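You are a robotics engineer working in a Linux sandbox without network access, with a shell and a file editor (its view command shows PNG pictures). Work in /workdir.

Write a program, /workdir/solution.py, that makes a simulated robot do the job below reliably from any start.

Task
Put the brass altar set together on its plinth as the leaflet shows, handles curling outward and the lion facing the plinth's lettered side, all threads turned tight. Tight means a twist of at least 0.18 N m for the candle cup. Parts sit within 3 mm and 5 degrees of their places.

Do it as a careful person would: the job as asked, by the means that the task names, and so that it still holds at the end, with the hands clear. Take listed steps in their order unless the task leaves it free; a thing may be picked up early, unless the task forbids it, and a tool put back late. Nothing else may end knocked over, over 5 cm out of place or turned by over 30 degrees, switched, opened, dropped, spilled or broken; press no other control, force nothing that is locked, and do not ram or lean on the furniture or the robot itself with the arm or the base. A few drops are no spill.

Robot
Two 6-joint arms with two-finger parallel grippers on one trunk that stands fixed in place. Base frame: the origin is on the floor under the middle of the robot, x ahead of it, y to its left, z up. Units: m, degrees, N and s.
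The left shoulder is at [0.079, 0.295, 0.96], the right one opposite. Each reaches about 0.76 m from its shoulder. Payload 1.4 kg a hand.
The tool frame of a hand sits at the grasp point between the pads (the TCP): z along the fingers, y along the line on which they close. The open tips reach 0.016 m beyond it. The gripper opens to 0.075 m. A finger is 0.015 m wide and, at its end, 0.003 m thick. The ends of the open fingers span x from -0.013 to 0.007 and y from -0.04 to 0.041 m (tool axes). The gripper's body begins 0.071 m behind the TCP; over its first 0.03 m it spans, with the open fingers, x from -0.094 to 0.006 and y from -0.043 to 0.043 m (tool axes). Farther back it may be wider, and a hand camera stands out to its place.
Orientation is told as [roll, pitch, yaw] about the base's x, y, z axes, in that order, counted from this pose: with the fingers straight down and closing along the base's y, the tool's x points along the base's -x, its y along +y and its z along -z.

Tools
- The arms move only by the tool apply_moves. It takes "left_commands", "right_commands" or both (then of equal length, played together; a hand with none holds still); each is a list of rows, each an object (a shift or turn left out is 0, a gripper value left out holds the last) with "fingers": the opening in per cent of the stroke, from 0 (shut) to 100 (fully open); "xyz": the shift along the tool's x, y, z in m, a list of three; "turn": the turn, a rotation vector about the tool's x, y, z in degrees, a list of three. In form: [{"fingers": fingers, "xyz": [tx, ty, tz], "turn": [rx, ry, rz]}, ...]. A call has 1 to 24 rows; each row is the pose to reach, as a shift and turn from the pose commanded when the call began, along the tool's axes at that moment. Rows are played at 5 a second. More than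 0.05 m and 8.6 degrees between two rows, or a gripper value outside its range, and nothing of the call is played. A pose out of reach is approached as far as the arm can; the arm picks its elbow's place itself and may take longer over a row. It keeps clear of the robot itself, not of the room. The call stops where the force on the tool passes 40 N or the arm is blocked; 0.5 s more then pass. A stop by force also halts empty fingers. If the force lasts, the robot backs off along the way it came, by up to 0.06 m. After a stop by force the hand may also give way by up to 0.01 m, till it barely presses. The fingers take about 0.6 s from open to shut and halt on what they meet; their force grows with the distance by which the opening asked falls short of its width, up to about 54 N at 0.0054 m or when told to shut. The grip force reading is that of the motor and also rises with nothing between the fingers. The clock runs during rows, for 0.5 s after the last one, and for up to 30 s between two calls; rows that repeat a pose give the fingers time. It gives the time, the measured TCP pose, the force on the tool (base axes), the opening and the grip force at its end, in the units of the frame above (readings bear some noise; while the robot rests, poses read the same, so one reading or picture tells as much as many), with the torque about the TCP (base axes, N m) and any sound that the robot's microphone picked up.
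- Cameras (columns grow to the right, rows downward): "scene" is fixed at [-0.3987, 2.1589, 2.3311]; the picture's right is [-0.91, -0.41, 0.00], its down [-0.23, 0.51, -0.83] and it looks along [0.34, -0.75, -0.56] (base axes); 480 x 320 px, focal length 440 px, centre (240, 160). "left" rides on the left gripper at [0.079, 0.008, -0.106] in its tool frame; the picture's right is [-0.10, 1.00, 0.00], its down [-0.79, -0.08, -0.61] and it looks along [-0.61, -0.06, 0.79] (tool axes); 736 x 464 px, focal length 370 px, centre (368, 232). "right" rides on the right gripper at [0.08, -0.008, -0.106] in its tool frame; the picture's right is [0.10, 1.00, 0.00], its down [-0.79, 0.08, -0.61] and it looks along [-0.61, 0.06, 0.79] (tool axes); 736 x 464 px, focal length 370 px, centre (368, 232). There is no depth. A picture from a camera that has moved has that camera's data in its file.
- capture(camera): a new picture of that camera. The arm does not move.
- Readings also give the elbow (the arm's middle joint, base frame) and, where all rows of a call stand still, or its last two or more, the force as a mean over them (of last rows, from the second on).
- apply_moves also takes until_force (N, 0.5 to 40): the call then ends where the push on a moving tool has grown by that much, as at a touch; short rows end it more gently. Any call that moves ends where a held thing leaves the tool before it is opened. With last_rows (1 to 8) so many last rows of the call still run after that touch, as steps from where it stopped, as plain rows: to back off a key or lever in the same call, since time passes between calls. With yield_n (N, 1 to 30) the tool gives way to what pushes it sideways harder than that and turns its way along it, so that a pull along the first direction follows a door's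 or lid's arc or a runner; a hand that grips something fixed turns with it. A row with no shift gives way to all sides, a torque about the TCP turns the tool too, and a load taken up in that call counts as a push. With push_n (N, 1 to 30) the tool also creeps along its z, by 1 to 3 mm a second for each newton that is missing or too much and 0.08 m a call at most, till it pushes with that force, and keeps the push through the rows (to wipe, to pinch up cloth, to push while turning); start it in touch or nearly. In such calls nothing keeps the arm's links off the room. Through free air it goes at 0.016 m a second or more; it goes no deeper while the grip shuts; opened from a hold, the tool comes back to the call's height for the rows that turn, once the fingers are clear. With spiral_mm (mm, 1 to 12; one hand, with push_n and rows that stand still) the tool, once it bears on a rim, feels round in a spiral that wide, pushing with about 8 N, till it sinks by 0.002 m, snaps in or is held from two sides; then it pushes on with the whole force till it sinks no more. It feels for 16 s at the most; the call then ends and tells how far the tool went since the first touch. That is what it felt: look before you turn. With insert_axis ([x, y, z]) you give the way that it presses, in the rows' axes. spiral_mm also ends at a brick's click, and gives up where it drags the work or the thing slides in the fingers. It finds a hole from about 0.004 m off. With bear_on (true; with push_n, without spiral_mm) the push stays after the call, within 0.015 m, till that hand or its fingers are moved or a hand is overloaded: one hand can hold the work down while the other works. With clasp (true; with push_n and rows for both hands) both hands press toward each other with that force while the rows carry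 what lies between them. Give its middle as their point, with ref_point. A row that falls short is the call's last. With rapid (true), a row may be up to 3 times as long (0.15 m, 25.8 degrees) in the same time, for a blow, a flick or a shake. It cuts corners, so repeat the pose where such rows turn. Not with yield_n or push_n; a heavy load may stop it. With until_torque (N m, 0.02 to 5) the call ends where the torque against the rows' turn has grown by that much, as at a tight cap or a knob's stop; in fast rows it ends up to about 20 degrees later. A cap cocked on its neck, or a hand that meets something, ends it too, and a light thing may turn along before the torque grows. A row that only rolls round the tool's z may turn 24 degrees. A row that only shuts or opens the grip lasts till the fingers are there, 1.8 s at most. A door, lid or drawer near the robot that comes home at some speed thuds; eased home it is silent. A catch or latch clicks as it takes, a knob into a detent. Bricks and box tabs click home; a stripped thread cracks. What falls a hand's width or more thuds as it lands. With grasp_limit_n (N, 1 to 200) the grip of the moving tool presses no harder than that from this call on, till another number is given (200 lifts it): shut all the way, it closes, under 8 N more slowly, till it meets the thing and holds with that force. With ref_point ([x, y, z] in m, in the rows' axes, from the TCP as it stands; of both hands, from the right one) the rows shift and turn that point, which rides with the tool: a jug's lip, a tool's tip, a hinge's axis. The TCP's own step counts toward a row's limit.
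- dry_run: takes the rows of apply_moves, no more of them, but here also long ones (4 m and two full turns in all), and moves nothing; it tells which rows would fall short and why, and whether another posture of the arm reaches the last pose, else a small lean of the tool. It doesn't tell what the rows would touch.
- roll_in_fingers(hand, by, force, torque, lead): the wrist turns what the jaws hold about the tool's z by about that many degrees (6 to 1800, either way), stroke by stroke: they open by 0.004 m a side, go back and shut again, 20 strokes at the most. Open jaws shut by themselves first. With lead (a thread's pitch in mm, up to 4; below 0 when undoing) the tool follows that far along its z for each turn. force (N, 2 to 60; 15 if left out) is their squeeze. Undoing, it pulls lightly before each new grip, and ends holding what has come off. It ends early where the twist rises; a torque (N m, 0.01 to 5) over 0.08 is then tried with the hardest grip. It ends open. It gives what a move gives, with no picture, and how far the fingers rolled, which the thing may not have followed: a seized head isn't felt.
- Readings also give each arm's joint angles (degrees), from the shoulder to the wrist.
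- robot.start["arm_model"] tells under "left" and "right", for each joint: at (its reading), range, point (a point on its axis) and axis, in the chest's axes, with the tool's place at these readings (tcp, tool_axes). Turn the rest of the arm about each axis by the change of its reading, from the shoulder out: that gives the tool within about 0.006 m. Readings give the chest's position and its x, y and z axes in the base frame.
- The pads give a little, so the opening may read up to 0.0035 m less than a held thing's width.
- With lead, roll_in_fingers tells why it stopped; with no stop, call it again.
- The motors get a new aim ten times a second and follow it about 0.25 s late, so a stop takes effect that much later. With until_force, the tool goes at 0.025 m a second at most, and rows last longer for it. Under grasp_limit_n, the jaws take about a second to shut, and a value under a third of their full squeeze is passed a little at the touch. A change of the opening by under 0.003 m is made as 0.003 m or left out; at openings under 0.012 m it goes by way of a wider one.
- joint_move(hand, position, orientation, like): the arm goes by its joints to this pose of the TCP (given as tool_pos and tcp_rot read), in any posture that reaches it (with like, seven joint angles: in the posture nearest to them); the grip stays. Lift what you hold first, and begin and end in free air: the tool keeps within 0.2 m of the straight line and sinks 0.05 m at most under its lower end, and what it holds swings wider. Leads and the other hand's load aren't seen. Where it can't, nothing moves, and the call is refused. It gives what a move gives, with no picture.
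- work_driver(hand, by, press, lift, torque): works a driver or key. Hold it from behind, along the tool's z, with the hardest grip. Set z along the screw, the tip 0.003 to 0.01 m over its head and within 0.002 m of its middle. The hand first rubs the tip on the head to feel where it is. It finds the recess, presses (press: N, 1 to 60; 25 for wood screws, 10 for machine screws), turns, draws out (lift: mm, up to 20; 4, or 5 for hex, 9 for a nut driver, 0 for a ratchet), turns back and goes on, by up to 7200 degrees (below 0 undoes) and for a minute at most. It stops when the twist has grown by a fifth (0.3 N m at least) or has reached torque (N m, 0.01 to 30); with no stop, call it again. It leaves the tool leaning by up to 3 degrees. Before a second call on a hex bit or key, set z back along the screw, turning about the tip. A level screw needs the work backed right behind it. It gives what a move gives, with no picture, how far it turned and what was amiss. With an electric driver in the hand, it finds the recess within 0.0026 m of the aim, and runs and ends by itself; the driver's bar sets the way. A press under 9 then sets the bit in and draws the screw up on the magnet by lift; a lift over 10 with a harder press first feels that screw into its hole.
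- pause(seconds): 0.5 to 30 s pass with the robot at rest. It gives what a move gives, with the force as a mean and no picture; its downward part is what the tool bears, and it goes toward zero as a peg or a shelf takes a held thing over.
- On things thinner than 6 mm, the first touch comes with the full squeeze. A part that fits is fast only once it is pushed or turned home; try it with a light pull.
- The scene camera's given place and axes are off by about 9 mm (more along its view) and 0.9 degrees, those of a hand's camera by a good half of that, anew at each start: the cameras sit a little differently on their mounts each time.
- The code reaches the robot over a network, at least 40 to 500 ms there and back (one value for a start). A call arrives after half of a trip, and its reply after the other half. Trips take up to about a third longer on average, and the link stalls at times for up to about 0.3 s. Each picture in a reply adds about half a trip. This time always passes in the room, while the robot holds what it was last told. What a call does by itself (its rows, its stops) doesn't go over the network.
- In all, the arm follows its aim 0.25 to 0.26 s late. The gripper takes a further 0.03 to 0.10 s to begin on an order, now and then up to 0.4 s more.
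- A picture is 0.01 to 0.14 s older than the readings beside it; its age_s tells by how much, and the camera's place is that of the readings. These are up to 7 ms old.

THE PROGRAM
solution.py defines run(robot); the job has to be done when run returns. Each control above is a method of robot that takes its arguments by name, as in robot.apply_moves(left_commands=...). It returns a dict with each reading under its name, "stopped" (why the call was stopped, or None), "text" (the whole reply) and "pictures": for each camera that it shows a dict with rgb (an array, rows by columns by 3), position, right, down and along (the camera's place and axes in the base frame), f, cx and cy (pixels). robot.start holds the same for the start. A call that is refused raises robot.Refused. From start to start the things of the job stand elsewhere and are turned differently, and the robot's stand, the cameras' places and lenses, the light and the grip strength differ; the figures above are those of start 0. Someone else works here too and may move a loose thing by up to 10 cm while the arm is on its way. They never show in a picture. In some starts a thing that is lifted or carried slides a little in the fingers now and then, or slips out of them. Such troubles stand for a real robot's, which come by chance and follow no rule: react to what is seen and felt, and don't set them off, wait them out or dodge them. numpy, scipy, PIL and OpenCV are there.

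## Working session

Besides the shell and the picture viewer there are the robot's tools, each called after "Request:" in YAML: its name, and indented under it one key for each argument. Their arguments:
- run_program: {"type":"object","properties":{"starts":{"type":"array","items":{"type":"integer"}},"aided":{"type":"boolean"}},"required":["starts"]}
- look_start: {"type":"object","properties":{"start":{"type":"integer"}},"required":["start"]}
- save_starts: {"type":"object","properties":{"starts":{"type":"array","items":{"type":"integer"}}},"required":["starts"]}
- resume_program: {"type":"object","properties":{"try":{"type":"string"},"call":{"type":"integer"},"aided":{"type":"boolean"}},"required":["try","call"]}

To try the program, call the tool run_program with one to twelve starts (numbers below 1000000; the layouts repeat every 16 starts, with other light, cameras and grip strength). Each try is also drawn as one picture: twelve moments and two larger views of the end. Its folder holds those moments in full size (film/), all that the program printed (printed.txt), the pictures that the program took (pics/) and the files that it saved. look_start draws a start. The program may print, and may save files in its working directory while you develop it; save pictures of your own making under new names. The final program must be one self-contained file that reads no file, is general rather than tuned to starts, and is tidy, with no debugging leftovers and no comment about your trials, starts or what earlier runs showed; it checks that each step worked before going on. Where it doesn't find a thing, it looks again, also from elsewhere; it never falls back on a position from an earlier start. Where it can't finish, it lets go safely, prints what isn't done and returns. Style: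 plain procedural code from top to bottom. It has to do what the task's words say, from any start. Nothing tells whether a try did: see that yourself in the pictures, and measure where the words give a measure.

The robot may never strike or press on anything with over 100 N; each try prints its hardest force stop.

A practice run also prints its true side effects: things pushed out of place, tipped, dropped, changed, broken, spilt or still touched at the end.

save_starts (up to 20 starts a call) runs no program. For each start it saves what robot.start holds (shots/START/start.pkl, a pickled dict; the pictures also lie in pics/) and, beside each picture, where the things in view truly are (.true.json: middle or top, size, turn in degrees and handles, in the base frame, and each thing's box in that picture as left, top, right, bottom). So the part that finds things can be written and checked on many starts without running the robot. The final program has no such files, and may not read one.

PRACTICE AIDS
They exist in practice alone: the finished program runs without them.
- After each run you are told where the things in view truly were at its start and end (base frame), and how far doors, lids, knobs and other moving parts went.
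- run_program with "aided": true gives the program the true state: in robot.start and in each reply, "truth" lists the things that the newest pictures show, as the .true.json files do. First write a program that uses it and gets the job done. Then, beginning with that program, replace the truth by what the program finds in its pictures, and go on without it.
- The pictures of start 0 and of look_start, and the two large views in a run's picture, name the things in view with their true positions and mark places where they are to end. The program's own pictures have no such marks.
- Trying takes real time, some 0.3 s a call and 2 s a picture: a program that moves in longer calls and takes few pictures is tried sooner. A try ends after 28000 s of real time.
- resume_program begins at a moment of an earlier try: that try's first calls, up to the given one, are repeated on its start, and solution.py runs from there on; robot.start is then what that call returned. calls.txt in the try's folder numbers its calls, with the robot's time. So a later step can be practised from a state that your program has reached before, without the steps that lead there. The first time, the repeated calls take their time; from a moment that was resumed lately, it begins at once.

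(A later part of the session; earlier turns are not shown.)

Request:
run_program:
  starts: [83,68,69,70,71,72,73,74,76,77,79,80]

```text
start 83: the program ran to its end; ended at 1984 s after 894 calls; force stops 0; side effects: none; picture: runs/051_start83/film.png
truly, at the start (base frame, m): wooden plinth middle [0.505, 0.15, 0.757], turned -90.0 degrees; brass censer middle [0.659, 0.326, 0.788], turned -81.0 degrees; copper ash cup middle [0.51, 0.418, 0.763], turned -8.0 degrees; lion lid middle [0.364, 0.343, 0.771], turned -115.0 degrees; curled handle middle [0.402, 0.211, 0.747], turned -169.0 degrees; brass candlestick middle [0.543, -0.332, 0.806], turned -116.0 degrees; drip pan middle [0.358, -0.043, 0.748], turned -135.0 degrees; curled handle middle [0.649, 0.107, 0.747], turned 111.0 degrees; brass candlestick middle [0.637, -0.192, 0.806], turned 137.0 degrees; drip pan middle [0.489, -0.153, 0.748], turned -23.0 degrees; candle cup middle [0.614, 0.208, 0.755], turned 34.0 degrees; candle cup middle [0.39, 0.057, 0.755], turned -165.0 degrees
truly, at the end (base frame, m): wooden plinth middle [0.505, 0.15, 0.757], turned -90.0 degrees; brass censer middle [0.506, 0.15, 0.815], turned -91.0 degrees; copper ash cup middle [0.506, 0.149, 0.853], turned -39.0 degrees; lion lid middle [0.507, 0.15, 0.899], turned -90.0 degrees; curled handle middle [0.506, 0.205, 0.86], turned 90.0 degrees; brass candlestick middle [0.505, 0.02, 0.832], turned -92.0 degrees; drip pan middle [0.506, 0.28, 0.879], turned -23.0 degrees; curled handle middle [0.505, 0.095, 0.86], turned -91.0 degrees; brass candlestick middle [0.505, 0.28, 0.832], turned 178.0 degrees; drip pan middle [0.506, 0.02, 0.879], turned -56.0 degrees; candle cup middle [0.505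, 0.28, 0.905], turned 50.0 degrees; candle cup middle [0.505, 0.02, 0.905], turned -136.0 degrees
Setback: the ash cup is not where it should be
Setback: the right arm was stopped on its way: it fell short of its aim
Setback: the right arm was stopped on its way: it fell short of its aim
The altar set is put together.

start 68: the program ran to its end; ended at 2033 s after 1048 calls; force stops 0; side effects: none; picture: runs/051_start68/film.png
truly, at the start (base frame, m): wooden plinth middle [0.513, 0.109, 0.757], turned -89.0 degrees; brass censer middle [0.539, 0.453, 0.788], turned 166.0 degrees; copper ash cup middle [0.332, 0.264, 0.763], turned 176.0 degrees; lion lid middle [0.386, 0.364, 0.771], turned -177.0 degrees; curled handle middle [0.337, 0.004, 0.747], turned -13.0 degrees; brass candlestick middle [0.544, -0.147, 0.806], turned 108.0 degrees; drip pan middle [0.681, -0.011, 0.748], turned -126.0 degrees; curled handle middle [0.451, -0.203, 0.747], turned 142.0 degrees; brass candlestick middle [0.534, -0.312, 0.806], turned 158.0 degrees; drip pan middle [0.698, -0.289, 0.748], turned 59.0 degrees; candle cup middle [0.412, 0.075, 0.755], turned -68.0 degrees; candle cup middle [0.401, -0.114, 0.755], turned 108.0 degrees
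truly, at the end (base frame, m): wooden plinth middle [0.513, 0.109, 0.757], turned -89.0 degrees; brass censer middle [0.512, 0.109, 0.815], turned -90.0 degrees; copper ash cup middle [0.512, 0.109, 0.853], turned 88.0 degrees; lion lid middle [0.513, 0.109, 0.899], turned -90.0 degrees; curled handle middle [0.512, 0.164, 0.86], turned 88.0 degrees; brass candlestick middle [0.511, 0.239, 0.832], turned 89.0 degrees; drip pan middle [0.512, 0.239, 0.879], turned -11.0 degrees; curled handle middle [0.512, 0.055, 0.86], turned -89.0 degrees; brass candlestick middle [0.514, -0.021, 0.832], turned 179.0 degrees; drip pan middle [0.514, -0.02, 0.879], turned 95.0 degrees; candle cup middle [0.511, 0.239, 0.905], turned -101.0 degrees; candle cup middle [0.514, -0.021, 0.905], turned -153.0 degrees
Setback: the right arm was stopped on its way: stopped in row 4 (right hand): the held thing left the tool; the commanded pose is now the measured one
Setback: the left arm was stopped: stopped in row 4 (left hand): the held thing left the tool; the commanded pose is now the measured one
Setback: the candle cup 2 is not where it should be
Setback: the candle cup 2 has slid in the fingers
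The altar set is put together.

start 69: the program ran to its end; ended at 1998 s after 942 calls; force stops 0; side effects: none; picture: runs/051_start69/film.png
truly, at the start (base frame, m): wooden plinth middle [0.533, 0.098, 0.757], turned -89.0 degrees; brass censer middle [0.532, 0.377, 0.788], turned -17.0 degrees; copper ash cup middle [0.43, 0.523, 0.763], turned 133.0 degrees; lion lid middle [0.412, 0.359, 0.771], turned -166.0 degrees; curled handle middle [0.409, -0.027, 0.747], turned 59.0 degrees; brass candlestick middle [0.697, -0.05, 0.806], turned 10.0 degrees; drip pan middle [0.388, -0.275, 0.748], turned -180.0 degrees; curled handle middle [0.412, 0.06, 0.747], turned 98.0 degrees; brass candlestick middle [0.708, 0.078, 0.806], turned -117.0 degrees; drip pan middle [0.534, -0.261, 0.748], turned -10.0 degrees; candle cup middle [0.654, -0.134, 0.755], turned 77.0 degrees; candle cup middle [0.56, -0.372, 0.755], turned 62.0 degrees
truly, at the end (base frame, m): wooden plinth middle [0.533, 0.098, 0.757], turned -89.0 degrees; brass censer middle [0.533, 0.099, 0.815], turned -89.0 degrees; copper ash cup middle [0.533, 0.099, 0.853], turned 130.0 degrees; lion lid middle [0.533, 0.099, 0.899], turned -89.0 degrees; curled handle middle [0.534, 0.044, 0.86], turned -89.0 degrees; brass candlestick middle [0.534, -0.032, 0.832], turned -1.0 degrees; drip pan middle [0.533, -0.031, 0.879], turned 140.0 degrees; curled handle middle [0.532, 0.153, 0.86], turned 90.0 degrees; brass candlestick middle [0.532, 0.228, 0.832], turned -91.0 degrees; drip pan middle [0.532, 0.229, 0.879], turned 50.0 degrees; candle cup middle [0.532, 0.228, 0.905], turned 171.0 degrees; candle cup middle [0.534, -0.032, 0.905], turned -152.0 degrees
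Setback: the left arm was stopped: stopped in row 4 (left hand): the held thing left the tool; the commanded pose is now the measured one
Setback: the left arm was stopped on its way: stopped in row 13 (left hand): the held thing left the tool; the commanded pose is now the measured one
The altar set is put together.

start 70: the program ran to its end; ended at 1769 s after 832 calls; force stops 0; side effects: none; picture: runs/051_start70/film.png
truly, at the start (base frame, m): wooden plinth middle [0.555, 0.15, 0.757], turned -90.0 degrees; brass censer middle [0.707, 0.246, 0.788], turned 42.0 degrees; copper ash cup middle [0.426, 0.348, 0.763], turned 47.0 degrees; lion lid middle [0.401, 0.48, 0.771], turned 133.0 degrees; curled handle middle [0.633, 0.454, 0.747], turned -50.0 degrees; brass candlestick middle [0.666, -0.132, 0.806], turned -152.0 degrees; drip pan middle [0.516, -0.314, 0.748], turned 91.0 degrees; curled handle middle [0.41, -0.073, 0.747], turned 175.0 degrees; brass candlestick middle [0.621, -0.238, 0.806], turned 10.0 degrees; drip pan middle [0.5, -0.143, 0.748], turned 118.0 degrees; candle cup middle [0.447, 0.174, 0.755], turned 37.0 degrees; candle cup middle [0.463, 0.269, 0.755], turned 8.0 degrees
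truly, at the end (base frame, m): wooden plinth middle [0.555, 0.15, 0.757], turned -90.0 degrees; brass censer middle [0.555, 0.15, 0.815], turned -90.0 degrees; copper ash cup middle [0.555, 0.15, 0.853], turned -30.0 degrees; lion lid middle [0.556, 0.149, 0.899], turned -90.0 degrees; curled handle middle [0.555, 0.205, 0.86], turned 90.0 degrees; brass candlestick middle [0.555, 0.28, 0.832], turned 178.0 degrees; drip pan middle [0.554, 0.02, 0.879], turned 165.0 degrees; curled handle middle [0.555, 0.096, 0.86], turned -91.0 degrees; brass candlestick middle [0.555, 0.02, 0.832], turned -2.0 degrees; drip pan middle [0.556, 0.28, 0.879], turned 158.0 degrees; candle cup middle [0.555, 0.02, 0.905], turned -160.0 degrees; candle cup middle [0.555, 0.28, 0.905], turned -129.0 degrees
Setback: the candlestick 2 has slid in the fingers
The altar set is put together.

start 71: the program ran to its end; ended at 2069 s after 871 calls; force stops 0; side effects: none; picture: runs/051_start71/film.png
truly, at the start (base frame, m): wooden plinth middle [0.625, 0.071, 0.757], turned -105.0 degrees; brass censer middle [0.484, 0.435, 0.788], turned -174.0 degrees; copper ash cup middle [0.32, 0.285, 0.763], turned -56.0 degrees; lion lid middle [0.416, 0.289, 0.771], turned -161.0 degrees; curled handle middle [0.561, 0.336, 0.747], turned -62.0 degrees; brass candlestick middle [0.612, -0.173, 0.806], turned 24.0 degrees; drip pan middle [0.378, -0.159, 0.748], turned 6.0 degrees; curled handle middle [0.38, -0.008, 0.747], turned 133.0 degrees; brass candlestick middle [0.604, -0.334, 0.806], turned -141.0 degrees; drip pan middle [0.399, -0.436, 0.748], turned -165.0 degrees; candle cup middle [0.404, 0.08, 0.755], turned 166.0 degrees; candle cup middle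 [0.524, -0.226, 0.755], turned 140.0 degrees
truly, at the end (base frame, m): wooden plinth middle [0.625, 0.071, 0.757], turned -105.0 degrees; brass censer middle [0.626, 0.072, 0.815], turned -105.0 degrees; copper ash cup middle [0.627, 0.071, 0.853], turned -13.0 degrees; lion lid middle [0.628, 0.072, 0.899], turned -105.0 degrees; brass candlestick middle [0.658, 0.197, 0.832], turned 74.0 degrees; drip pan middle [0.659, 0.197, 0.879], turned 79.0 degrees; curled handle middle [0.612, 0.019, 0.86], turned -106.0 degrees; brass candlestick middle [0.592, -0.054, 0.832], turned -106.0 degrees; drip pan middle [0.592, -0.054, 0.879], turned -61.0 degrees; candle cup middle [0.658, 0.197, 0.905], turned -174.0 degrees; candle cup middle [0.592, -0.054, 0.905], turned 158.0 degrees
The altar set is put together.

start 72: the program ran to its end; ended at 1652 s after 740 calls; force stops 0; side effects: none; picture: runs/051_start72/film.png
truly, at the start (base frame, m): wooden plinth middle [0.436, 0.21, 0.757], turned -98.0 degrees; brass censer middle [0.554, 0.508, 0.788], turned -140.0 degrees; copper ash cup middle [0.273, 0.394, 0.763], turned 53.0 degrees; lion lid middle [0.351, 0.52, 0.771], turned 126.0 degrees; curled handle middle [0.307, 0.318, 0.75], turned -144.0 degrees; brass candlestick middle [0.629, 0.006, 0.806], turned -154.0 degrees; drip pan middle [0.3, -0.111, 0.748], turned 82.0 degrees; curled handle middle [0.273, 0.498, 0.747], turned -6.0 degrees; brass candlestick middle [0.534, -0.117, 0.806], turned 93.0 degrees; drip pan middle [0.44, -0.054, 0.748], turned 18.0 degrees; candle cup middle [0.595, 0.246, 0.755], turned 102.0 degrees; candle cup middle [0.292, 0.071, 0.755], turned 61.0 degrees
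truly, at the end (base frame, m): wooden plinth middle [0.436, 0.21, 0.757], turned -98.0 degrees; brass censer middle [0.436, 0.21, 0.815], turned -98.0 degrees; copper ash cup middle [0.436, 0.21, 0.853], turned -133.0 degrees; lion lid middle [0.437, 0.209, 0.899], turned -98.0 degrees; curled handle middle [0.429, 0.156, 0.86], turned -98.0 degrees; brass candlestick middle [0.455, 0.339, 0.832], turned 170.0 degrees; drip pan middle [0.418, 0.082, 0.879], turned 133.0 degrees; curled handle middle [0.444, 0.265, 0.86], turned 82.0 degrees; brass candlestick middle [0.418, 0.081, 0.832], turned 170.0 degrees; drip pan middle [0.455, 0.339, 0.879], turned 37.0 degrees; candle cup middle [0.455, 0.339, 0.905], turned -168.0 degrees; candle cup middle [0.418, 0.081, 0.905], turned 102.0 degrees
The altar set is put together.

start 73: the program ran to its end; ended at 1620 s after 812 calls; force stops 0; side effects: none; picture: runs/051_start73/film.png
truly, at the start (base frame, m): wooden plinth middle [0.48, 0.063, 0.757], turned -88.0 degrees; brass censer middle [0.607, 0.4, 0.788], turned -177.0 degrees; copper ash cup middle [0.619, 0.107, 0.763], turned -102.0 degrees; lion lid middle [0.417, 0.418, 0.771], turned 163.0 degrees; curled handle middle [0.341, 0.325, 0.747], turned 78.0 degrees; brass candlestick middle [0.594, -0.188, 0.806], turned -156.0 degrees; drip pan middle [0.63, -0.039, 0.748], turned 81.0 degrees; curled handle middle [0.603, 0.202, 0.747], turned -118.0 degrees; brass candlestick middle [0.484, -0.255, 0.806], turned -22.0 degrees; drip pan middle [0.547, -0.411, 0.748], turned -69.0 degrees; candle cup middle [0.325, -0.094, 0.755], turned -63.0 degrees; candle cup middle [0.38, 0.195, 0.755], turned -175.0 degrees
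truly, at the end (base frame, m): wooden plinth middle [0.48, 0.063, 0.757], turned -88.0 degrees; brass censer middle [0.48, 0.064, 0.815], turned -89.0 degrees; copper ash cup middle [0.481, 0.064, 0.853], turned -102.0 degrees; lion lid middle [0.482, 0.063, 0.899], turned -89.0 degrees; curled handle middle [0.479, 0.118, 0.86], turned 93.0 degrees; brass candlestick middle [0.476, 0.193, 0.832], turned -180.0 degrees; drip pan middle [0.476, 0.193, 0.879], turned 68.0 degrees; curled handle middle [0.481, 0.009, 0.86], turned -89.0 degrees; brass candlestick middle [0.484, -0.067, 0.832], turned 0.0 degrees; drip pan middle [0.484, -0.066, 0.879], turned -37.0 degrees; candle cup middle [0.484, -0.067, 0.905], turned -141.0 degrees; candle cup middle [0.476, 0.193, 0.905], turned -118.0 degrees
Setback: the lid has slid in the fingers
Setback: the left arm was stopped on its way: stopped in row 8 (left hand): the held thing left the tool; the commanded pose is now the measured one
The altar set is put together.

start 74: the program ran to its end; ended at 1776 s after 840 calls; force stops 0; side effects: none; picture: runs/051_start74/film.png
truly, at the start (base frame, m): wooden plinth middle [0.505, 0.15, 0.757], turned -90.0 degrees; brass censer middle [0.495, 0.489, 0.788], turned 163.0 degrees; copper ash cup middle [0.391, 0.302, 0.763], turned 23.0 degrees; lion lid middle [0.379, 0.39, 0.771], turned -82.0 degrees; curled handle middle [0.404, 0.005, 0.747], turned 27.0 degrees; brass candlestick middle [0.695, -0.157, 0.806], turned -12.0 degrees; drip pan middle [0.375, -0.15, 0.748], turned 23.0 degrees; curled handle middle [0.302, 0.005, 0.747], turned 100.0 degrees; brass candlestick middle [0.629, -0.248, 0.806], turned 93.0 degrees; drip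 pan middle [0.434, -0.331, 0.748], turned -54.0 degrees; candle cup middle [0.6, -0.006, 0.755], turned 162.0 degrees; candle cup middle [0.471, -0.089, 0.755], turned -155.0 degrees
truly, at the end (base frame, m): wooden plinth middle [0.505, 0.15, 0.757], turned -90.0 degrees; brass censer middle [0.505, 0.15, 0.815], turned -91.0 degrees; copper ash cup middle [0.506, 0.15, 0.853], turned -64.0 degrees; lion lid middle [0.506, 0.15, 0.899], turned -91.0 degrees; curled handle middle [0.506, 0.205, 0.86], turned 89.0 degrees; brass candlestick middle [0.505, 0.28, 0.832], turned -2.0 degrees; drip pan middle [0.505, 0.28, 0.879], turned 50.0 degrees; curled handle middle [0.504, 0.095, 0.86], turned -91.0 degrees; brass candlestick middle [0.505, 0.02, 0.832], turned 88.0 degrees; drip pan middle [0.506, 0.02, 0.879], turned 34.0 degrees; candle cup middle [0.505, 0.28, 0.905], turned 82.0 degrees; candle cup middle [0.505, 0.02, 0.905], turned 141.0 degrees
The altar set is put together.

start 76: the program ran to its end; ended at 2519 s after 1319 calls; force stops 0; side effects: none; picture: runs/051_start76/film.png
truly, at the start (base frame, m): wooden plinth middle [0.466, 0.085, 0.757], turned -90.0 degrees; brass censer middle [0.553, 0.438, 0.788], turned 51.0 degrees; copper ash cup middle [0.354, 0.301, 0.763], turned -13.0 degrees; lion lid middle [0.612, 0.31, 0.771], turned 89.0 degrees; curled handle middle [0.27, 0.301, 0.747], turned 2.0 degrees; brass candlestick middle [0.578, -0.273, 0.806], turned -6.0 degrees; drip pan middle [0.33, -0.191, 0.748], turned -48.0 degrees; curled handle middle [0.336, 0.43, 0.747], turned 46.0 degrees; brass candlestick middle [0.318, -0.288, 0.806], turned 174.0 degrees; drip pan middle [0.583, -0.157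, 0.748], turned 83.0 degrees; candle cup middle [0.613, 0.153, 0.755], turned -95.0 degrees; candle cup middle [0.331, -0.044, 0.755], turned -79.0 degrees
truly, at the end (base frame, m): wooden plinth middle [0.467, 0.085, 0.757], turned -90.0 degrees; brass censer middle [0.467, 0.085, 0.815], turned -91.0 degrees; copper ash cup middle [0.467, 0.085, 0.853], turned -83.0 degrees; lion lid middle [0.468, 0.086, 0.899], turned -90.0 degrees; curled handle middle [0.466, 0.031, 0.86], turned -91.0 degrees; brass candlestick middle [0.467, 0.215, 0.832], turned -2.0 degrees; drip pan middle [0.467, -0.045, 0.879], turned -33.0 degrees; curled handle middle [0.468, 0.14, 0.86], turned 86.0 degrees; brass candlestick middle [0.467, -0.045, 0.832], turned -2.0 degrees; drip pan middle [0.467, 0.215, 0.879], turned 77.0 degrees; candle cup middle [0.467, 0.215, 0.905], turned 138.0 degrees; candle cup middle [0.467, -0.045, 0.905], turned -98.0 degrees
Setback: the left arm was stopped on its way: stopped in row 4 (left hand): the held thing left the tool; the commanded pose is now the measured one
Setback: the censer is not where it should be
Setback: the left arm was stopped: stopped in row 4 (left hand): the held thing left the tool; the commanded pose is now the measured one
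Setback: the left arm was stopped on its way: stopped in row 4 (left hand): the held thing left the tool; the commanded pose is now the measured one
Setback: the handle 1 cannot be found
Setback: the handle 1 cannot be found
Setback: the handle 1 cannot be found
Setback: the handle 1 cannot be found
Setback: the handle 1 cannot be found
Setback: the handle 1 cannot be found
Setback: the handle 1 cannot be found
Setback: the handle 1 is not where it should be
Setback: the right arm was stopped: stopped in row 4 (right hand): the held thing left the tool; the commanded pose is now the measured one
Setback: the right arm was stopped on its way: stopped in row 1 (right hand): the held thing left the tool; the commanded pose is now the measured one
The altar set is put together.

start 77: the program ran to its end; ended at 1776 s after 925 calls; force stops 0; side effects: none; picture: runs/051_start77/film.png
truly, at the start (base frame, m): wooden plinth middle [0.554, 0.119, 0.757], turned -89.0 degrees; brass censer middle [0.596, 0.453, 0.788], turned 121.0 degrees; copper ash cup middle [0.433, 0.343, 0.763], turned -165.0 degrees; lion lid middle [0.676, 0.198, 0.771], turned 71.0 degrees; curled handle middle [0.362, 0.104, 0.747], turned -172.0 degrees; brass candlestick middle [0.68, -0.048, 0.806], turned 113.0 degrees; drip pan middle [0.414, -0.156, 0.748], turned 58.0 degrees; curled handle middle [0.572, -0.116, 0.747], turned -103.0 degrees; brass candlestick middle [0.568, -0.203, 0.806], turned -76.0 degrees; drip pan middle [0.484, -0.322, 0.748], turned 72.0 degrees; candle cup middle [0.424, 0.036, 0.755], turned -20.0 degrees; candle cup middle [0.398, 0.25, 0.755], turned -124.0 degrees
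truly, at the end (base frame, m): wooden plinth middle [0.554, 0.119, 0.757], turned -89.0 degrees; brass censer middle [0.555, 0.119, 0.815], turned -90.0 degrees; copper ash cup middle [0.555, 0.119, 0.853], turned 120.0 degrees; lion lid middle [0.556, 0.119, 0.899], turned -91.0 degrees; curled handle middle [0.555, 0.173, 0.86], turned 91.0 degrees; brass candlestick middle [0.552, 0.249, 0.832], turned 89.0 degrees; drip pan middle [0.552, 0.249, 0.879], turned 104.0 degrees; curled handle middle [0.555, 0.064, 0.86], turned -90.0 degrees; brass candlestick middle [0.557, -0.011, 0.832], turned 0.0 degrees; drip pan middle [0.557, -0.011, 0.879], turned 140.0 degrees; candle cup middle [0.557, -0.011, 0.905], turned -153.0 degrees; candle cup middle [0.552, 0.249, 0.905], turned 144.0 degrees
Setback: the right arm was stopped on its way: stopped in row 13 (right hand): the held thing left the tool; the commanded pose is now the measured one
The altar set is put together.

start 79: the program ran to its end; ended at 2704 s after 1149 calls; force stops 0; side effects: none; picture: runs/051_start79/film.png
truly, at the start (base frame, m): wooden plinth middle [0.499, 0.133, 0.757], turned -90.0 degrees; brass censer middle [0.691, 0.412, 0.788], turned -91.0 degrees; copper ash cup middle [0.359, 0.339, 0.763], turned 4.0 degrees; lion lid middle [0.53, 0.493, 0.771], turned 65.0 degrees; curled handle middle [0.468, -0.093, 0.747], turned 64.0 degrees; brass candlestick middle [0.536, -0.212, 0.806], turned 149.0 degrees; drip pan middle [0.396, -0.194, 0.748], turned 18.0 degrees; curled handle middle [0.609, 0.164, 0.747], turned 0.0 degrees; brass candlestick middle [0.495, -0.316, 0.806], turned 14.0 degrees; drip pan middle [0.353, 0.016, 0.748], turned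 112.0 degrees; candle cup middle [0.602, 0.035, 0.755], turned 99.0 degrees; candle cup middle [0.381, -0.088, 0.755], turned 77.0 degrees
truly, at the end (base frame, m): wooden plinth middle [0.499, 0.133, 0.757], turned -90.0 degrees; brass censer middle [0.499, 0.133, 0.815], turned -90.0 degrees; copper ash cup middle [0.499, 0.132, 0.853], turned 19.0 degrees; lion lid middle [0.499, 0.132, 0.899], turned -90.0 degrees; curled handle middle [0.499, 0.079, 0.86], turned -89.0 degrees; brass candlestick middle [0.498, 0.263, 0.832], turned 179.0 degrees; drip pan middle [0.5, 0.003, 0.879], turned -30.0 degrees; curled handle middle [0.499, 0.188, 0.86], turned 91.0 degrees; brass candlestick middle [0.5, 0.003, 0.832], turned -91.0 degrees; drip pan middle [0.499, 0.262, 0.879], turned -158.0 degrees; candle cup middle [0.498, 0.263, 0.905], turned -166.0 degrees; candle cup middle [0.5, 0.003, 0.905], turned 145.0 degrees
Setback: the left arm was stopped on its way: stopped in row 4 (left hand): the held thing left the tool; the commanded pose is now the measured one
Setback: the handle 2 is not where it should be
Setback: the handle 2 is not where it should be
Setback: the handle 2 is not where it should be
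Setback: the handle 2 is not where it should be
Setback: the handle 2 is not where it should be
The altar set is put together.

start 80: the program ran to its end; ended at 1790 s after 949 calls; force stops 0; side effects: none; picture: runs/051_start80/film.png
truly, at the start (base frame, m): wooden plinth middle [0.576, 0.152, 0.757], turned -89.0 degrees; brass censer middle [0.651, 0.491, 0.788], turned -75.0 degrees; copper ash cup middle [0.366, 0.229, 0.763], turned -4.0 degrees; lion lid middle [0.491, 0.389, 0.771], turned -2.0 degrees; curled handle middle [0.533, 0.549, 0.747], turned -100.0 degrees; brass candlestick middle [0.612, -0.145, 0.806], turned -150.0 degrees; drip pan middle [0.501, -0.122, 0.748], turned 55.0 degrees; curled handle middle [0.446, 0.278, 0.747], turned 55.0 degrees; brass candlestick middle [0.518, -0.218, 0.806], turned 90.0 degrees; drip pan middle [0.397, 0.007, 0.748], turned -169.0 degrees; candle cup middle [0.359, 0.375, 0.755], turned -83.0 degrees; candle cup middle [0.743, 0.092, 0.755], turned 85.0 degrees
truly, at the end (base frame, m): wooden plinth middle [0.576, 0.152, 0.757], turned -89.0 degrees; brass censer middle [0.577, 0.153, 0.815], turned -88.0 degrees; copper ash cup middle [0.577, 0.153, 0.853], turned 58.0 degrees; lion lid middle [0.578, 0.154, 0.899], turned -89.0 degrees; curled handle middle [0.575, 0.207, 0.86], turned 92.0 degrees; brass candlestick middle [0.574, 0.282, 0.832], turned 179.0 degrees; drip pan middle [0.578, 0.023, 0.879], turned 68.0 degrees; curled handle middle [0.578, 0.098, 0.86], turned -89.0 degrees; brass candlestick middle [0.578, 0.022, 0.832], turned 89.0 degrees; drip pan middle [0.574, 0.282, 0.879], turned -169.0 degrees; candle cup middle [0.574, 0.282, 0.905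], turned 160.0 degrees; candle cup middle [0.578, 0.022, 0.905], turned -30.0 degrees
The altar set is put together.
```

```bash
cd /workdir; mkdir -p old/dev_051; cp dev/*.py old/dev_051/; grep -E "MOVE|SETB|PLACED|DRAW|CLEAR|forget|confirm|closed" runs/051_start76/trace.txt | cut -c1-150 | head -60
```

```text
[28 39 655] MOVE censer left place 0.03 57.00 39.81 40.00
[41 86 720] closed 54.70 57.00 54.50
[44 90 731] SETBACK the left arm was stopped on its way: stopped in row 4 (left hand): the held thing left the tool; the commanded pose is now the mea
[74 123 809]   confirm censer 0.18 702
[74 123 809] forget censer
[74 123 812]   confirm censer 0.04 1101
[74 123 837] MOVE censer left place 0.03 57.00 40.00 39.95
[79 158 888] SETBACK the censer is not where it should be
[106 193 956]   confirm censer 0.85 586
[106 193 957] MOVE censer left place 0.25 57.00 30.00 30.01
[119 223 1001] closed 54.70 57.00 55.60
[146 264 1101] PLACED censer
[146 264 1104] MOVE ash cup left place 0.18 58.00 35.00 34.92
[160 290 1146] closed 55.80 58.00 55.10
[161 291 1149] SETBACK the left arm was stopped: stopped in row 4 (left hand): the held thing left the tool; the commanded pose is now the measured on
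[191 326 1221]   confirm ash cup 0.98 379
[191 326 1222] MOVE ash cup left place 0.18 58.00 35.00 34.68
[204 361 1262] closed 55.50 58.00 54.50
[207 365 1272] SETBACK the left arm was stopped on its way: stopped in row 4 (left hand): the held thing left the tool; the commanded pose is now the 
[237 399 1364]   confirm ash cup 0.09 438
[237 399 1364] forget ash cup
[237 399 1364]   confirm ash cup 0.91 179
[237 399 1364] forget ash cup
[237 399 1365]   confirm handle 1 0.40 376
[237 399 1365] forget handle 1
[237 399 1366]   confirm handle 1 0.09 346
[237 399 1378] SETBACK the handle 1 cannot be found
[265 451 1468]   confirm ash cup 0.75 183
[265 451 1468]   confirm handle 1 0.22 202
[265 451 1469] SETBACK the handle 1 cannot be found
[293 497 1569]   confirm handle 1 0.39 142
[293 497 1573] SETBACK the handle 1 cannot be found
[313 542 1647]   confirm handle 1 0.14 218
[313 542 1648] SETBACK the handle 1 cannot be found
[341 584 1744]   confirm handle 1 0.26 216
[341 584 1755] SETBACK the handle 1 cannot be found
[369 640 1860]   confirm handle 1 0.21 300
[369 640 1863] SETBACK the handle 1 cannot be found
[395 690 1954]   confirm handle 1 0.17 323
[395 690 1958] SETBACK the handle 1 cannot be found
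[423 735 2061]   confirm handle 1 0.18 274
[423 735 2073] MOVE ash cup left other hand 1.80 58.00 4.15 72.15
[434 769 2114] closed 57.00 58.00 55.10
[447 789 2160] closed 56.50 58.00 55.20
[451 793 2169] MOVE ash cup right place 0.03 58.00 74.21 34.84
[488 844 2294] PLACED ash cup
[488 844 2303] MOVE handle 1 right table 2.05 15.00 43.68 43.68
[493 862 2325] SETBACK the handle 1 is not where it should be
[522 906 2410]   confirm handle 1 0.55 260
[522 906 2410] forget handle 1
[522 906 2411]   confirm handle 1 0.22 242
[522 906 2414] MOVE handle 1 left other hand 2.03 8.00 1.19 46.23
[534 940 2461] closed 7.40 8.00 54.70
[550 962 2508] closed 13.40 14.00 55.10
[554 966 2518] MOVE handle 1 right place 0.06 14.00 47.53 39.95
[584 1009 2643] PLACED handle 1
[584 1009 2645] MOVE handle 2 left place 1.96 9.00 9.52 80.06
[595 1030 2677] closed 8.20 9.00 55.40
[658 1109 2900] PLACED handle 2
[658 1109 2906] MOVE lid left table 1.10 20.00 40.00 40.00
```

View /workdir/runs/051_start71/film.png

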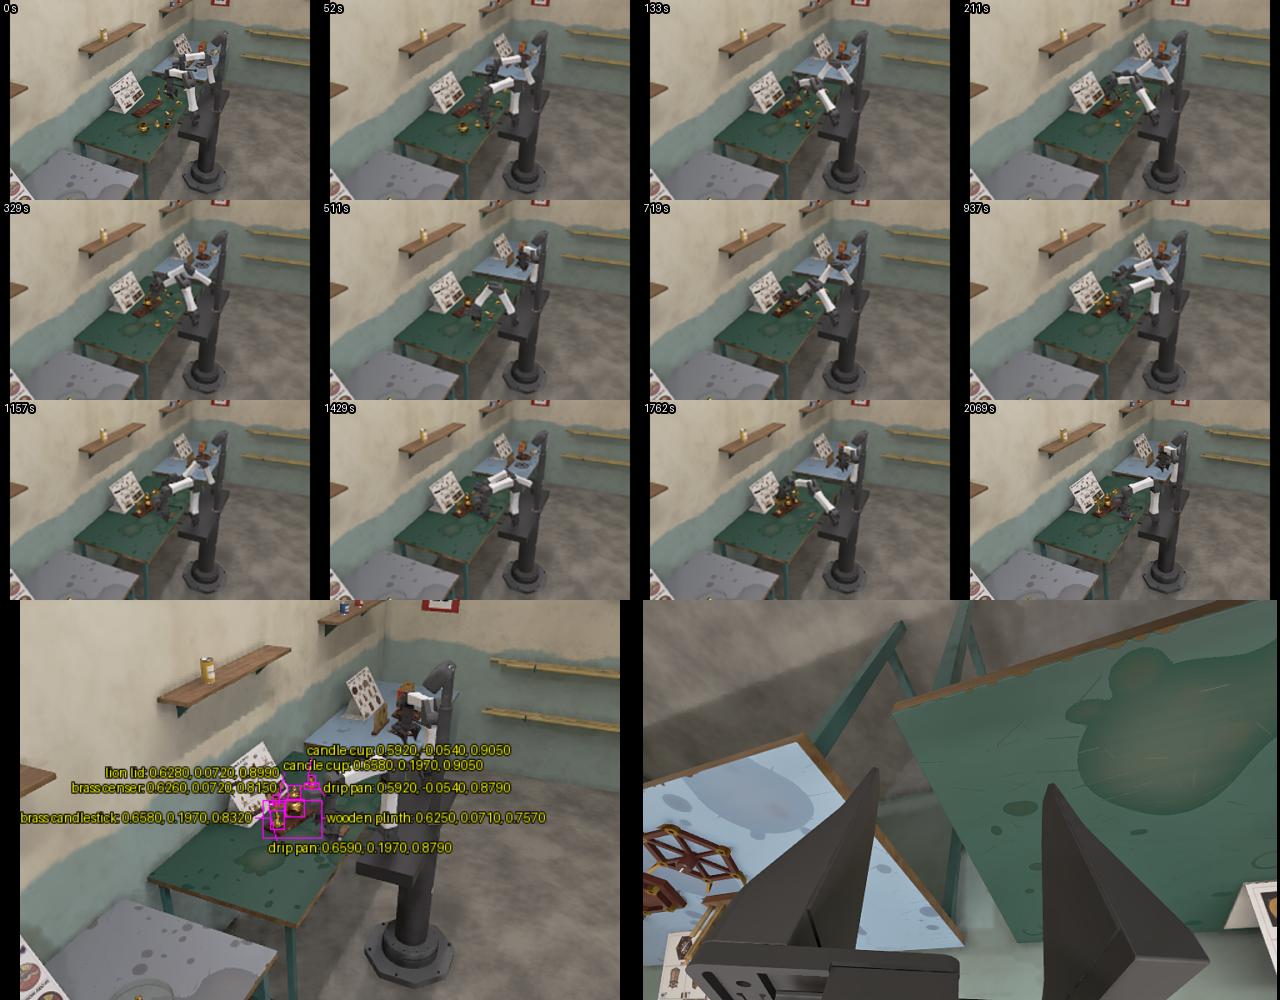

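```bash
cd /workdir; grep review runs/051_start71/trace.txt | tail -1 | cut -c1-420; ls runs/051_start71/pics | tail -26 | tr '\n' ' '; python3 - <<'E'
import glob,cv2,numpy as np
fs=sorted(glob.glob('/workdir/runs/051_start71/pics/*.png'),key=lambda f:int(f.split('/')[-1].split('_')[0]))[-12:]
ims=[cv2.imread(f)[::-1,::-1] for f in (fs[4],fs[5])]
cv2.imwrite('/workdir/tmp/m.png',np.hstack(ims))
E
```

```text
[870 2041 5448] review 9 censer 0.88/458 ash cup 0.75/25 handle 1 0.80/204 handle 2 0.94/101 lid 0.93/224 candlestick 1 0.94/432 candlestick 2 0.96/311 drip pan 1 0.88/237 drip pan 2 0.95/156 candle cup 1 0.87/161 candle cup 2 0.94/100 plinth 0.94/494 rings 0.96/283
908_left.json 908_left.png 912_left.json 912_left.png 914_left.json 914_left.png 916_left.json 916_left.png 918_left.json 918_left.png 920_left.json 920_left.png 922_left.json 922_left.png 925_right.json 925_right.png 927_right.json 927_right.png 929_right.json 929_right.png 931_right.json 931_right.png 933_right.json 933_right.png 935_right.json 935_right.png 
```

View /workdir/tmp/m.png

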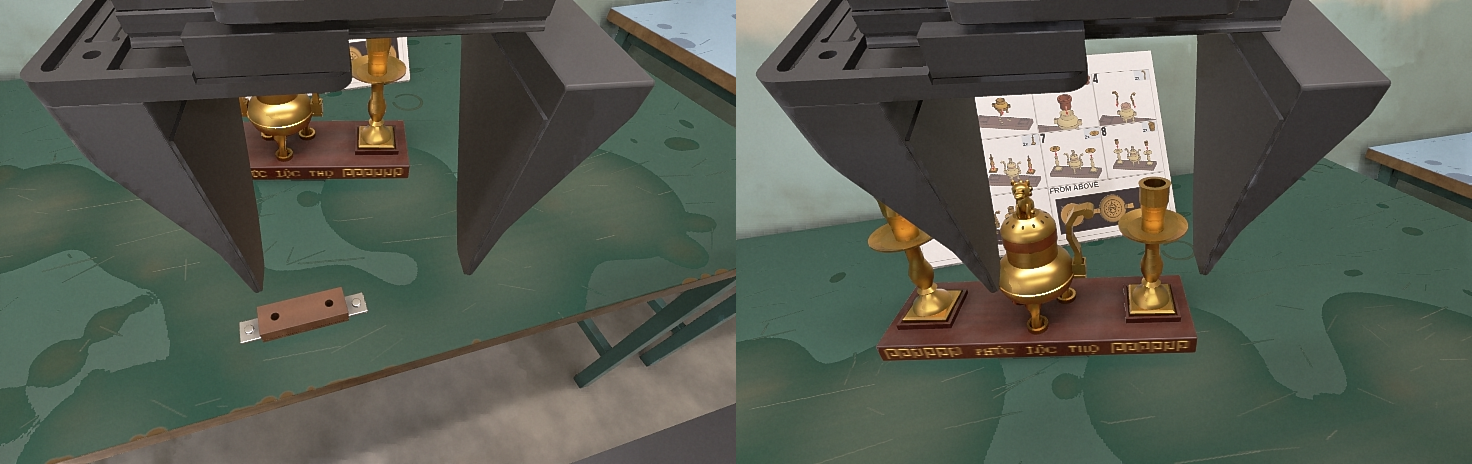

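```bash
cd /workdir; python3 - <<'E'
import glob,cv2,numpy as np
fs=sorted(glob.glob('/workdir/runs/051_start71/pics/*.png'),key=lambda f:int(f.split('/')[-1].split('_')[0]))[-12:]
ims=[cv2.resize(cv2.imread(f)[::-1,::-1],None,fx=0.66,fy=0.66,interpolation=cv2.INTER_AREA) for f in (fs[1],fs[2],fs[11])]
cv2.imwrite('/workdir/tmp/m.png',np.hstack(ims))
E
```

```text
(no output)
```

View /workdir/tmp/m.png

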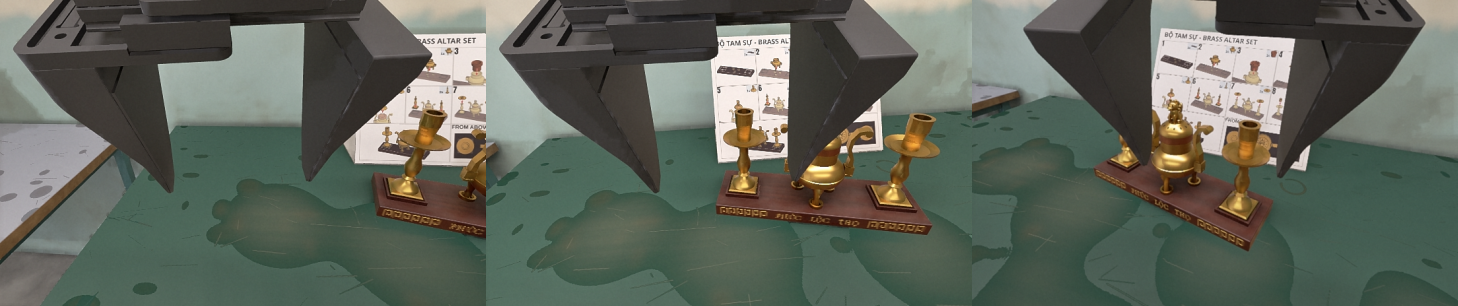

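```bash
cd /workdir; grep -E "^\[(237|265|293|423|522) " runs/051_start76/trace.txt | grep -v lock | cut -c1-200 | head -60; python3 - <<'E'
import glob,cv2,numpy as np
fs=sorted(glob.glob('/workdir/runs/051_start76/pics/*.png'),key=lambda f:int(f.split('/')[-1].split('_')[0]))
print([f.split('/')[-1] for f in fs if 200<int(f.split('/')[-1].split('_')[0])<270])
E
```

```text
[237 399 1363] review 12 censer 0.86/967 ash cup 0.02/445 handle 1 0.40/377 handle 2 0.96/251 lid 0.94/458 candlestick 1 0.97/595 candlestick 2 0.97/744 drip pan 1 0.99/430 drip pan 2 0.99/482 candle 
[237 399 1364]   confirm ash cup 0.09 438
[237 399 1364] forget ash cup
[237 399 1364]   confirm ash cup 0.91 179
[237 399 1364] forget ash cup
[237 399 1365]   confirm handle 1 0.40 376
[237 399 1365] forget handle 1
[237 399 1366]   confirm handle 1 0.09 346
[237 399 1366]   misfit handle 2 [-128.99  286.68 -120.63] 97.46
[237 399 1366]   misfit candlestick 1 [-148.34 -243.75  -26.42] 6.44
[237 399 1366]   misfit candlestick 2 [ 112.5  -487.9   -27.23] 6.14
[237 399 1366]   misfit drip pan 1 [  12.19   97.42 -105.09] 0.37
[237 399 1366]   misfit drip pan 2 [   5.39  115.42 -104.74] 0.28
[237 399 1366]   misfit candle cup 1 [  13.04  243.13 -123.57] 78.92
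[237 399 1366]   misfit candle cup 2 [  34.61  425.81 -123.2 ] 79.19
[237 399 1367]   try ash cup 0.92 0.00 [0.26 0.26] 0.41 349 0.36
[237 399 1368]   try ash cup 0.87 180.00 [0.26 0.27] 0.57 346 0.41
[237 399 1368]   try ash cup 0.80 78.11 [0.27 0.24] 0.42 361 0.34
[237 399 1369]   try ash cup 0.79 78.11 [0.27 0.29] 0.39 370 0.32
[237 399 1370]   try ash cup 0.72 78.11 [0.24 0.25] 0.29 348 0.33
[237 399 1371]   try handle 0.63 0.00 [0.25 0.26] 0.12 277 0.23
[237 399 1371]   try handle 0.62 89.80 [0.3  0.26] 0.27 359 0.33
[237 399 1372]   try handle 0.60 89.80 [ 0.82 -0.66] 0.17 67 0.10
[237 399 1373]   try handle 0.58 93.68 [0.3  0.26] 0.23 354 0.30
[237 399 1374]   try handle 0.50 89.80 [0.26 0.36] 0.42 376 0.43
[237 399 1374]   try handle 0.48 151.88 [0.24 0.32] 0.11 243 0.18
[237 399 1377]   try handle 0.60 89.80 [ 0.82 -0.66] 0.17 67 0.10
[237 399 1378]   try handle 0.46 0.00 [0.25 0.31] 0.10 233 0.15
[237 399 1378] SETBACK the handle 1 cannot be found
[265 451 1468] review 12 censer 0.78/890 ash cup 0.40/178 handle 2 0.96/239 lid 0.93/595 candlestick 1 0.96/436 candlestick 2 0.96/933 drip pan 1 0.99/268 drip pan 2 0.99/412 candle cup 1 0.98/182 can
[265 451 1468]   confirm ash cup 0.75 183
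[265 451 1468]   misfit ash cup [-206.01  179.34  -92.79] 163.90
[265 451 1468]   confirm handle 1 0.22 202
[265 451 1468]   misfit handle 2 [-128.96  286.91 -120.71] 97.69
[265 451 1468]   misfit lid [344.27  42.1   19.81] 164.21
[265 451 1468]   misfit candlestick 1 [-148.35 -243.85  -26.55] 6.62
[265 451 1468]   misfit candlestick 2 [ 112.86 -487.8   -27.18] 6.08
[265 451 1468]   misfit drip pan 1 [  12.18   97.37 -104.68] 0.17
[265 451 1468]   misfit drip pan 2 [   5.52  115.22 -104.72] 0.05
[265 451 1468]   misfit candle cup 1 [  12.98  243.08 -123.33] 78.90
[265 451 1468]   misfit candle cup 2 [  34.53  425.75 -123.16] 79.16
[265 451 1469]   try handle 0.69 89.80 [ 0.72 -0.11] 0.00 0 0.00
[265 451 1469]   try handle 0.61 93.68 [ 0.71 -0.1 ] 0.00 0 0.00
[265 451 1469]   try handle 0.52 77.17 [ 0.38 -0.67] 0.06 208 0.03
[265 451 1469]   try handle 0.50 89.80 [ 0.71 -0.73] 0.39 99 0.24
[265 451 1469]   try handle 0.49 93.68 [0.26 0.26] 0.30 77 0.31
[265 451 1469]   try handle 0.45 0.00 [0.25 0.31] 0.26 101 0.18
[265 451 1469]   try handle 0.45 151.88 [0.24 0.33] 0.12 79 0.19
[265 451 1469] SETBACK the handle 1 cannot be found
[293 497 1568] review 12 censer 0.81/931 ash cup 0.84/304 handle 2 0.95/240 lid 0.96/344 candlestick 1 0.95/655 candlestick 2 0.97/688 drip pan 1 0.99/310 drip pan 2 0.99/450 candle cup 1 0.98/141 can
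[293 497 1568]   misfit ash cup [-207.81  176.32  -91.31] 161.17
[293 497 1569]   confirm handle 1 0.39 142
[293 497 1569]   misfit handle 2 [-128.82  287.13 -120.53] 97.57
[293 497 1569]   misfit lid [346.14  42.93  17.95] 161.23
[293 497 1569]   misfit candlestick 1 [-148.57 -243.63  -26.53] 6.41
[293 497 1569]   misfit candlestick 2 [ 112.25 -487.94  -26.78] 6.06
[293 497 1569]   misfit drip pan 1 [  12.08   97.28 -104.84] 0.36
[293 497 1569]   misfit drip pan 2 [   5.37  115.22 -104.81] 0.18
[293 497 1569]   misfit candle cup 1 [  13.09  242.84 -123.64] 79.06
[293 497 1569]   misfit candle cup 2 [  34.51  425.66 -123.32] 79.09
['201_left.png', '203_left.png', '205_left.png', '208_right.png', '210_right.png', '213_right.png', '215_right.png', '217_right.png', '219_right.png', '224_left.png', '226_left.png', '235_left.png', '244_left.png', '246_left.png', '248_left.png', '250_left.png', '252_left.png', '254_left.png', '258_right.png', '260_right.png', '262_right.png', '264_right.png', '266_right.png', '268_right.png']
```

```bash
cd /workdir; python3 - <<'E'
import glob,cv2,numpy as np
d='/workdir/runs/051_start76/pics/'
ims=[cv2.imread(d+f+'_left.png')[::-1,::-1] for f in ('244','250','252')]
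cv2.imwrite('/workdir/tmp/m.png',cv2.resize(np.hstack(ims),None,fx=0.7,fy=0.7,interpolation=cv2.INTER_AREA))
E
ls runs/051_start76/snaps | awk -F'[a-z]' '$1>420 && $1<540' | tr '\n' ' '
```

```text
0427a.jpg 0429a.jpg 0436a.jpg 0438a.jpg 0441a.jpg 0443a.jpg 0451a.jpg 0456a.jpg 0456b.jpg 0459a.jpg 0459b.jpg 0483a.jpg 0483b.jpg 0488a.jpg 0488b.jpg 0492a.jpg 0493a.jpg 0527a.jpg 0529a.jpg 0536a.jpg 0538a.jpg 
```

View /workdir/tmp/m.png

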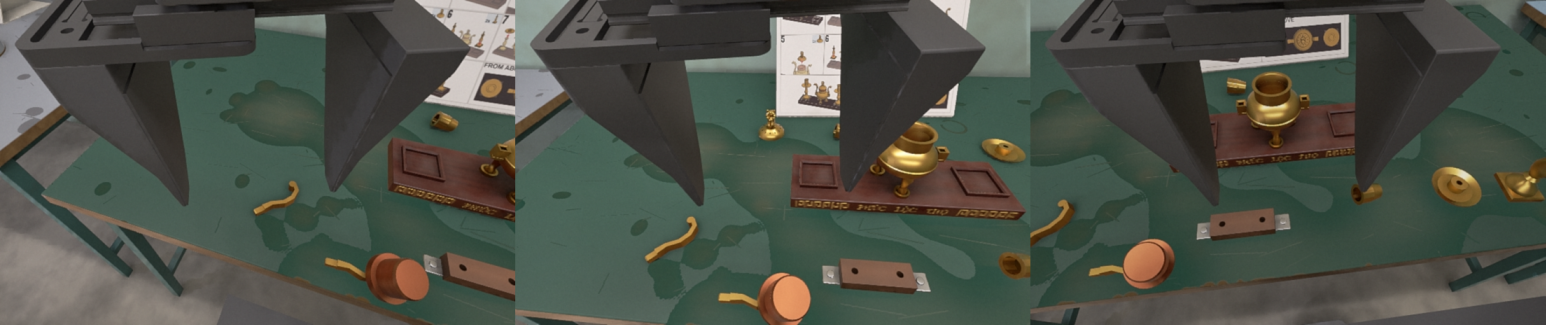

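```bash
cd /workdir; grep -E "MOVE|SETB|PLACED|DRAW|CLEAR|forget|confirm|closed" runs/051_start79/trace.txt | cut -c1-130 | head -44; echo; grep -E -B3 -A2 "fell short" runs/051_start83/trace.txt | cut -c1-200
```

```text
[28 48 718] DRAW handle 2 left 25.00 [-25.6   25.31   0.  ] [605.96 157.09 747.24]
[75 155 895]   confirm handle 2 0.98 591
[75 155 904] DRAW handle 2 left 25.00 [-18.24  31.04   0.  ] [597.62 160.5  747.55]
[125 260 1065]   confirm handle 2 0.97 498
[125 260 1067] MOVE handle 2 left table 6.38 7.00 30.19 30.19
[138 299 1115] closed 5.60 7.00 54.60
[141 304 1129] SETBACK the left arm was stopped on its way: stopped in row 4 (left hand): the held thing left the tool; the comman
[171 352 1218]   confirm handle 2 0.00 518
[171 352 1218] forget handle 2
[171 352 1218]   confirm handle 2 0.12 85
[171 352 1223] MOVE handle 2 left table 4.65 8.00 9.87 9.87
[176 383 1273] SETBACK the handle 2 is not where it should be
[203 431 1370]   confirm handle 2 0.75 343
[203 431 1372] MOVE handle 2 left table 5.14 8.00 1.19 1.19
[208 458 1412] SETBACK the handle 2 is not where it should be
[235 505 1494]   confirm handle 2 0.77 318
[235 505 1496] MOVE handle 2 left table 5.42 8.00 9.87 9.87
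[241 530 1535] SETBACK the handle 2 is not where it should be
[268 577 1619]   confirm handle 2 0.71 289
[268 577 1621] MOVE handle 2 left table 5.67 8.00 1.19 1.19
[273 603 1654] SETBACK the handle 2 is not where it should be
[292 642 1727]   confirm handle 2 0.80 209
[292 642 1731] MOVE handle 2 left table 5.98 8.00 9.87 9.87
[297 664 1768] SETBACK the handle 2 is not where it should be
[324 713 1854]   confirm handle 2 0.68 390
[324 713 1854] forget handle 2
[324 713 1854]   confirm handle 2 0.05 236
[324 713 1869] DRAW handle 2 left 25.00 [-1.37 35.97  0.  ] [574.35 183.15 751.21]
[370 813 2041]   confirm handle 2 0.97 300
[370 813 2044] MOVE handle 2 left table 7.76 14.00 6.32 6.32
[384 853 2095] closed 13.40 14.00 55.20
[409 889 2223] MOVE candle cup 2 left table 1.49 29.50 37.38 35.92
[419 936 2282] closed 28.30 29.50 54.80
[442 970 2349] MOVE censer left place 0.10 57.00 50.00 49.89
[455 992 2385] closed 54.60 57.00 55.30
[480 1034 2485] PLACED censer
[480 1034 2485] MOVE ash cup left place 0.19 58.00 34.85 34.86
[490 1059 2520] closed 56.00 58.00 55.00
[525 1113 2663] PLACED ash cup
[525 1113 2667] MOVE handle 1 right other hand 2.15 8.00 20.15 30.88
[535 1143 2706] closed 6.20 8.00 55.10
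[553 1177 2777] closed 13.40 14.00 55.10
[557 1181 2790] MOVE handle 1 left place 0.14 14.00 80.04 30.19
[591 1243 2958] PLACED handle 1

[416 768 2133] grasp error [-0.48 -0.03 -0.03  0.   -0.15  0.08]
[417 769 2135] closed 22.80 24.00 60.00
[419 771 2139]   see [1.19 0.77 0.81 1.18] candlestick 2 0.72/208 [0. 0. 0. 0. 0. 0.] [-0.11 -0.74 -0.2   0.12 -0.46 -0.43]
[422 788 2170] SETBACK the right arm was stopped on its way: it fell short of its aim
[422 788 2170] CK candlestick 2
[422 788 2170] MOVE candlestick 2 right place 0.54 24.00 80.09 79.27
[423 789 2174] SETBACK the right arm was stopped on its way: it fell short of its aim
[423 789 2174] CK candlestick 2
[423 789 2174] MOVE candlestick 2 right place 0.54 24.00 84.29 79.27
```

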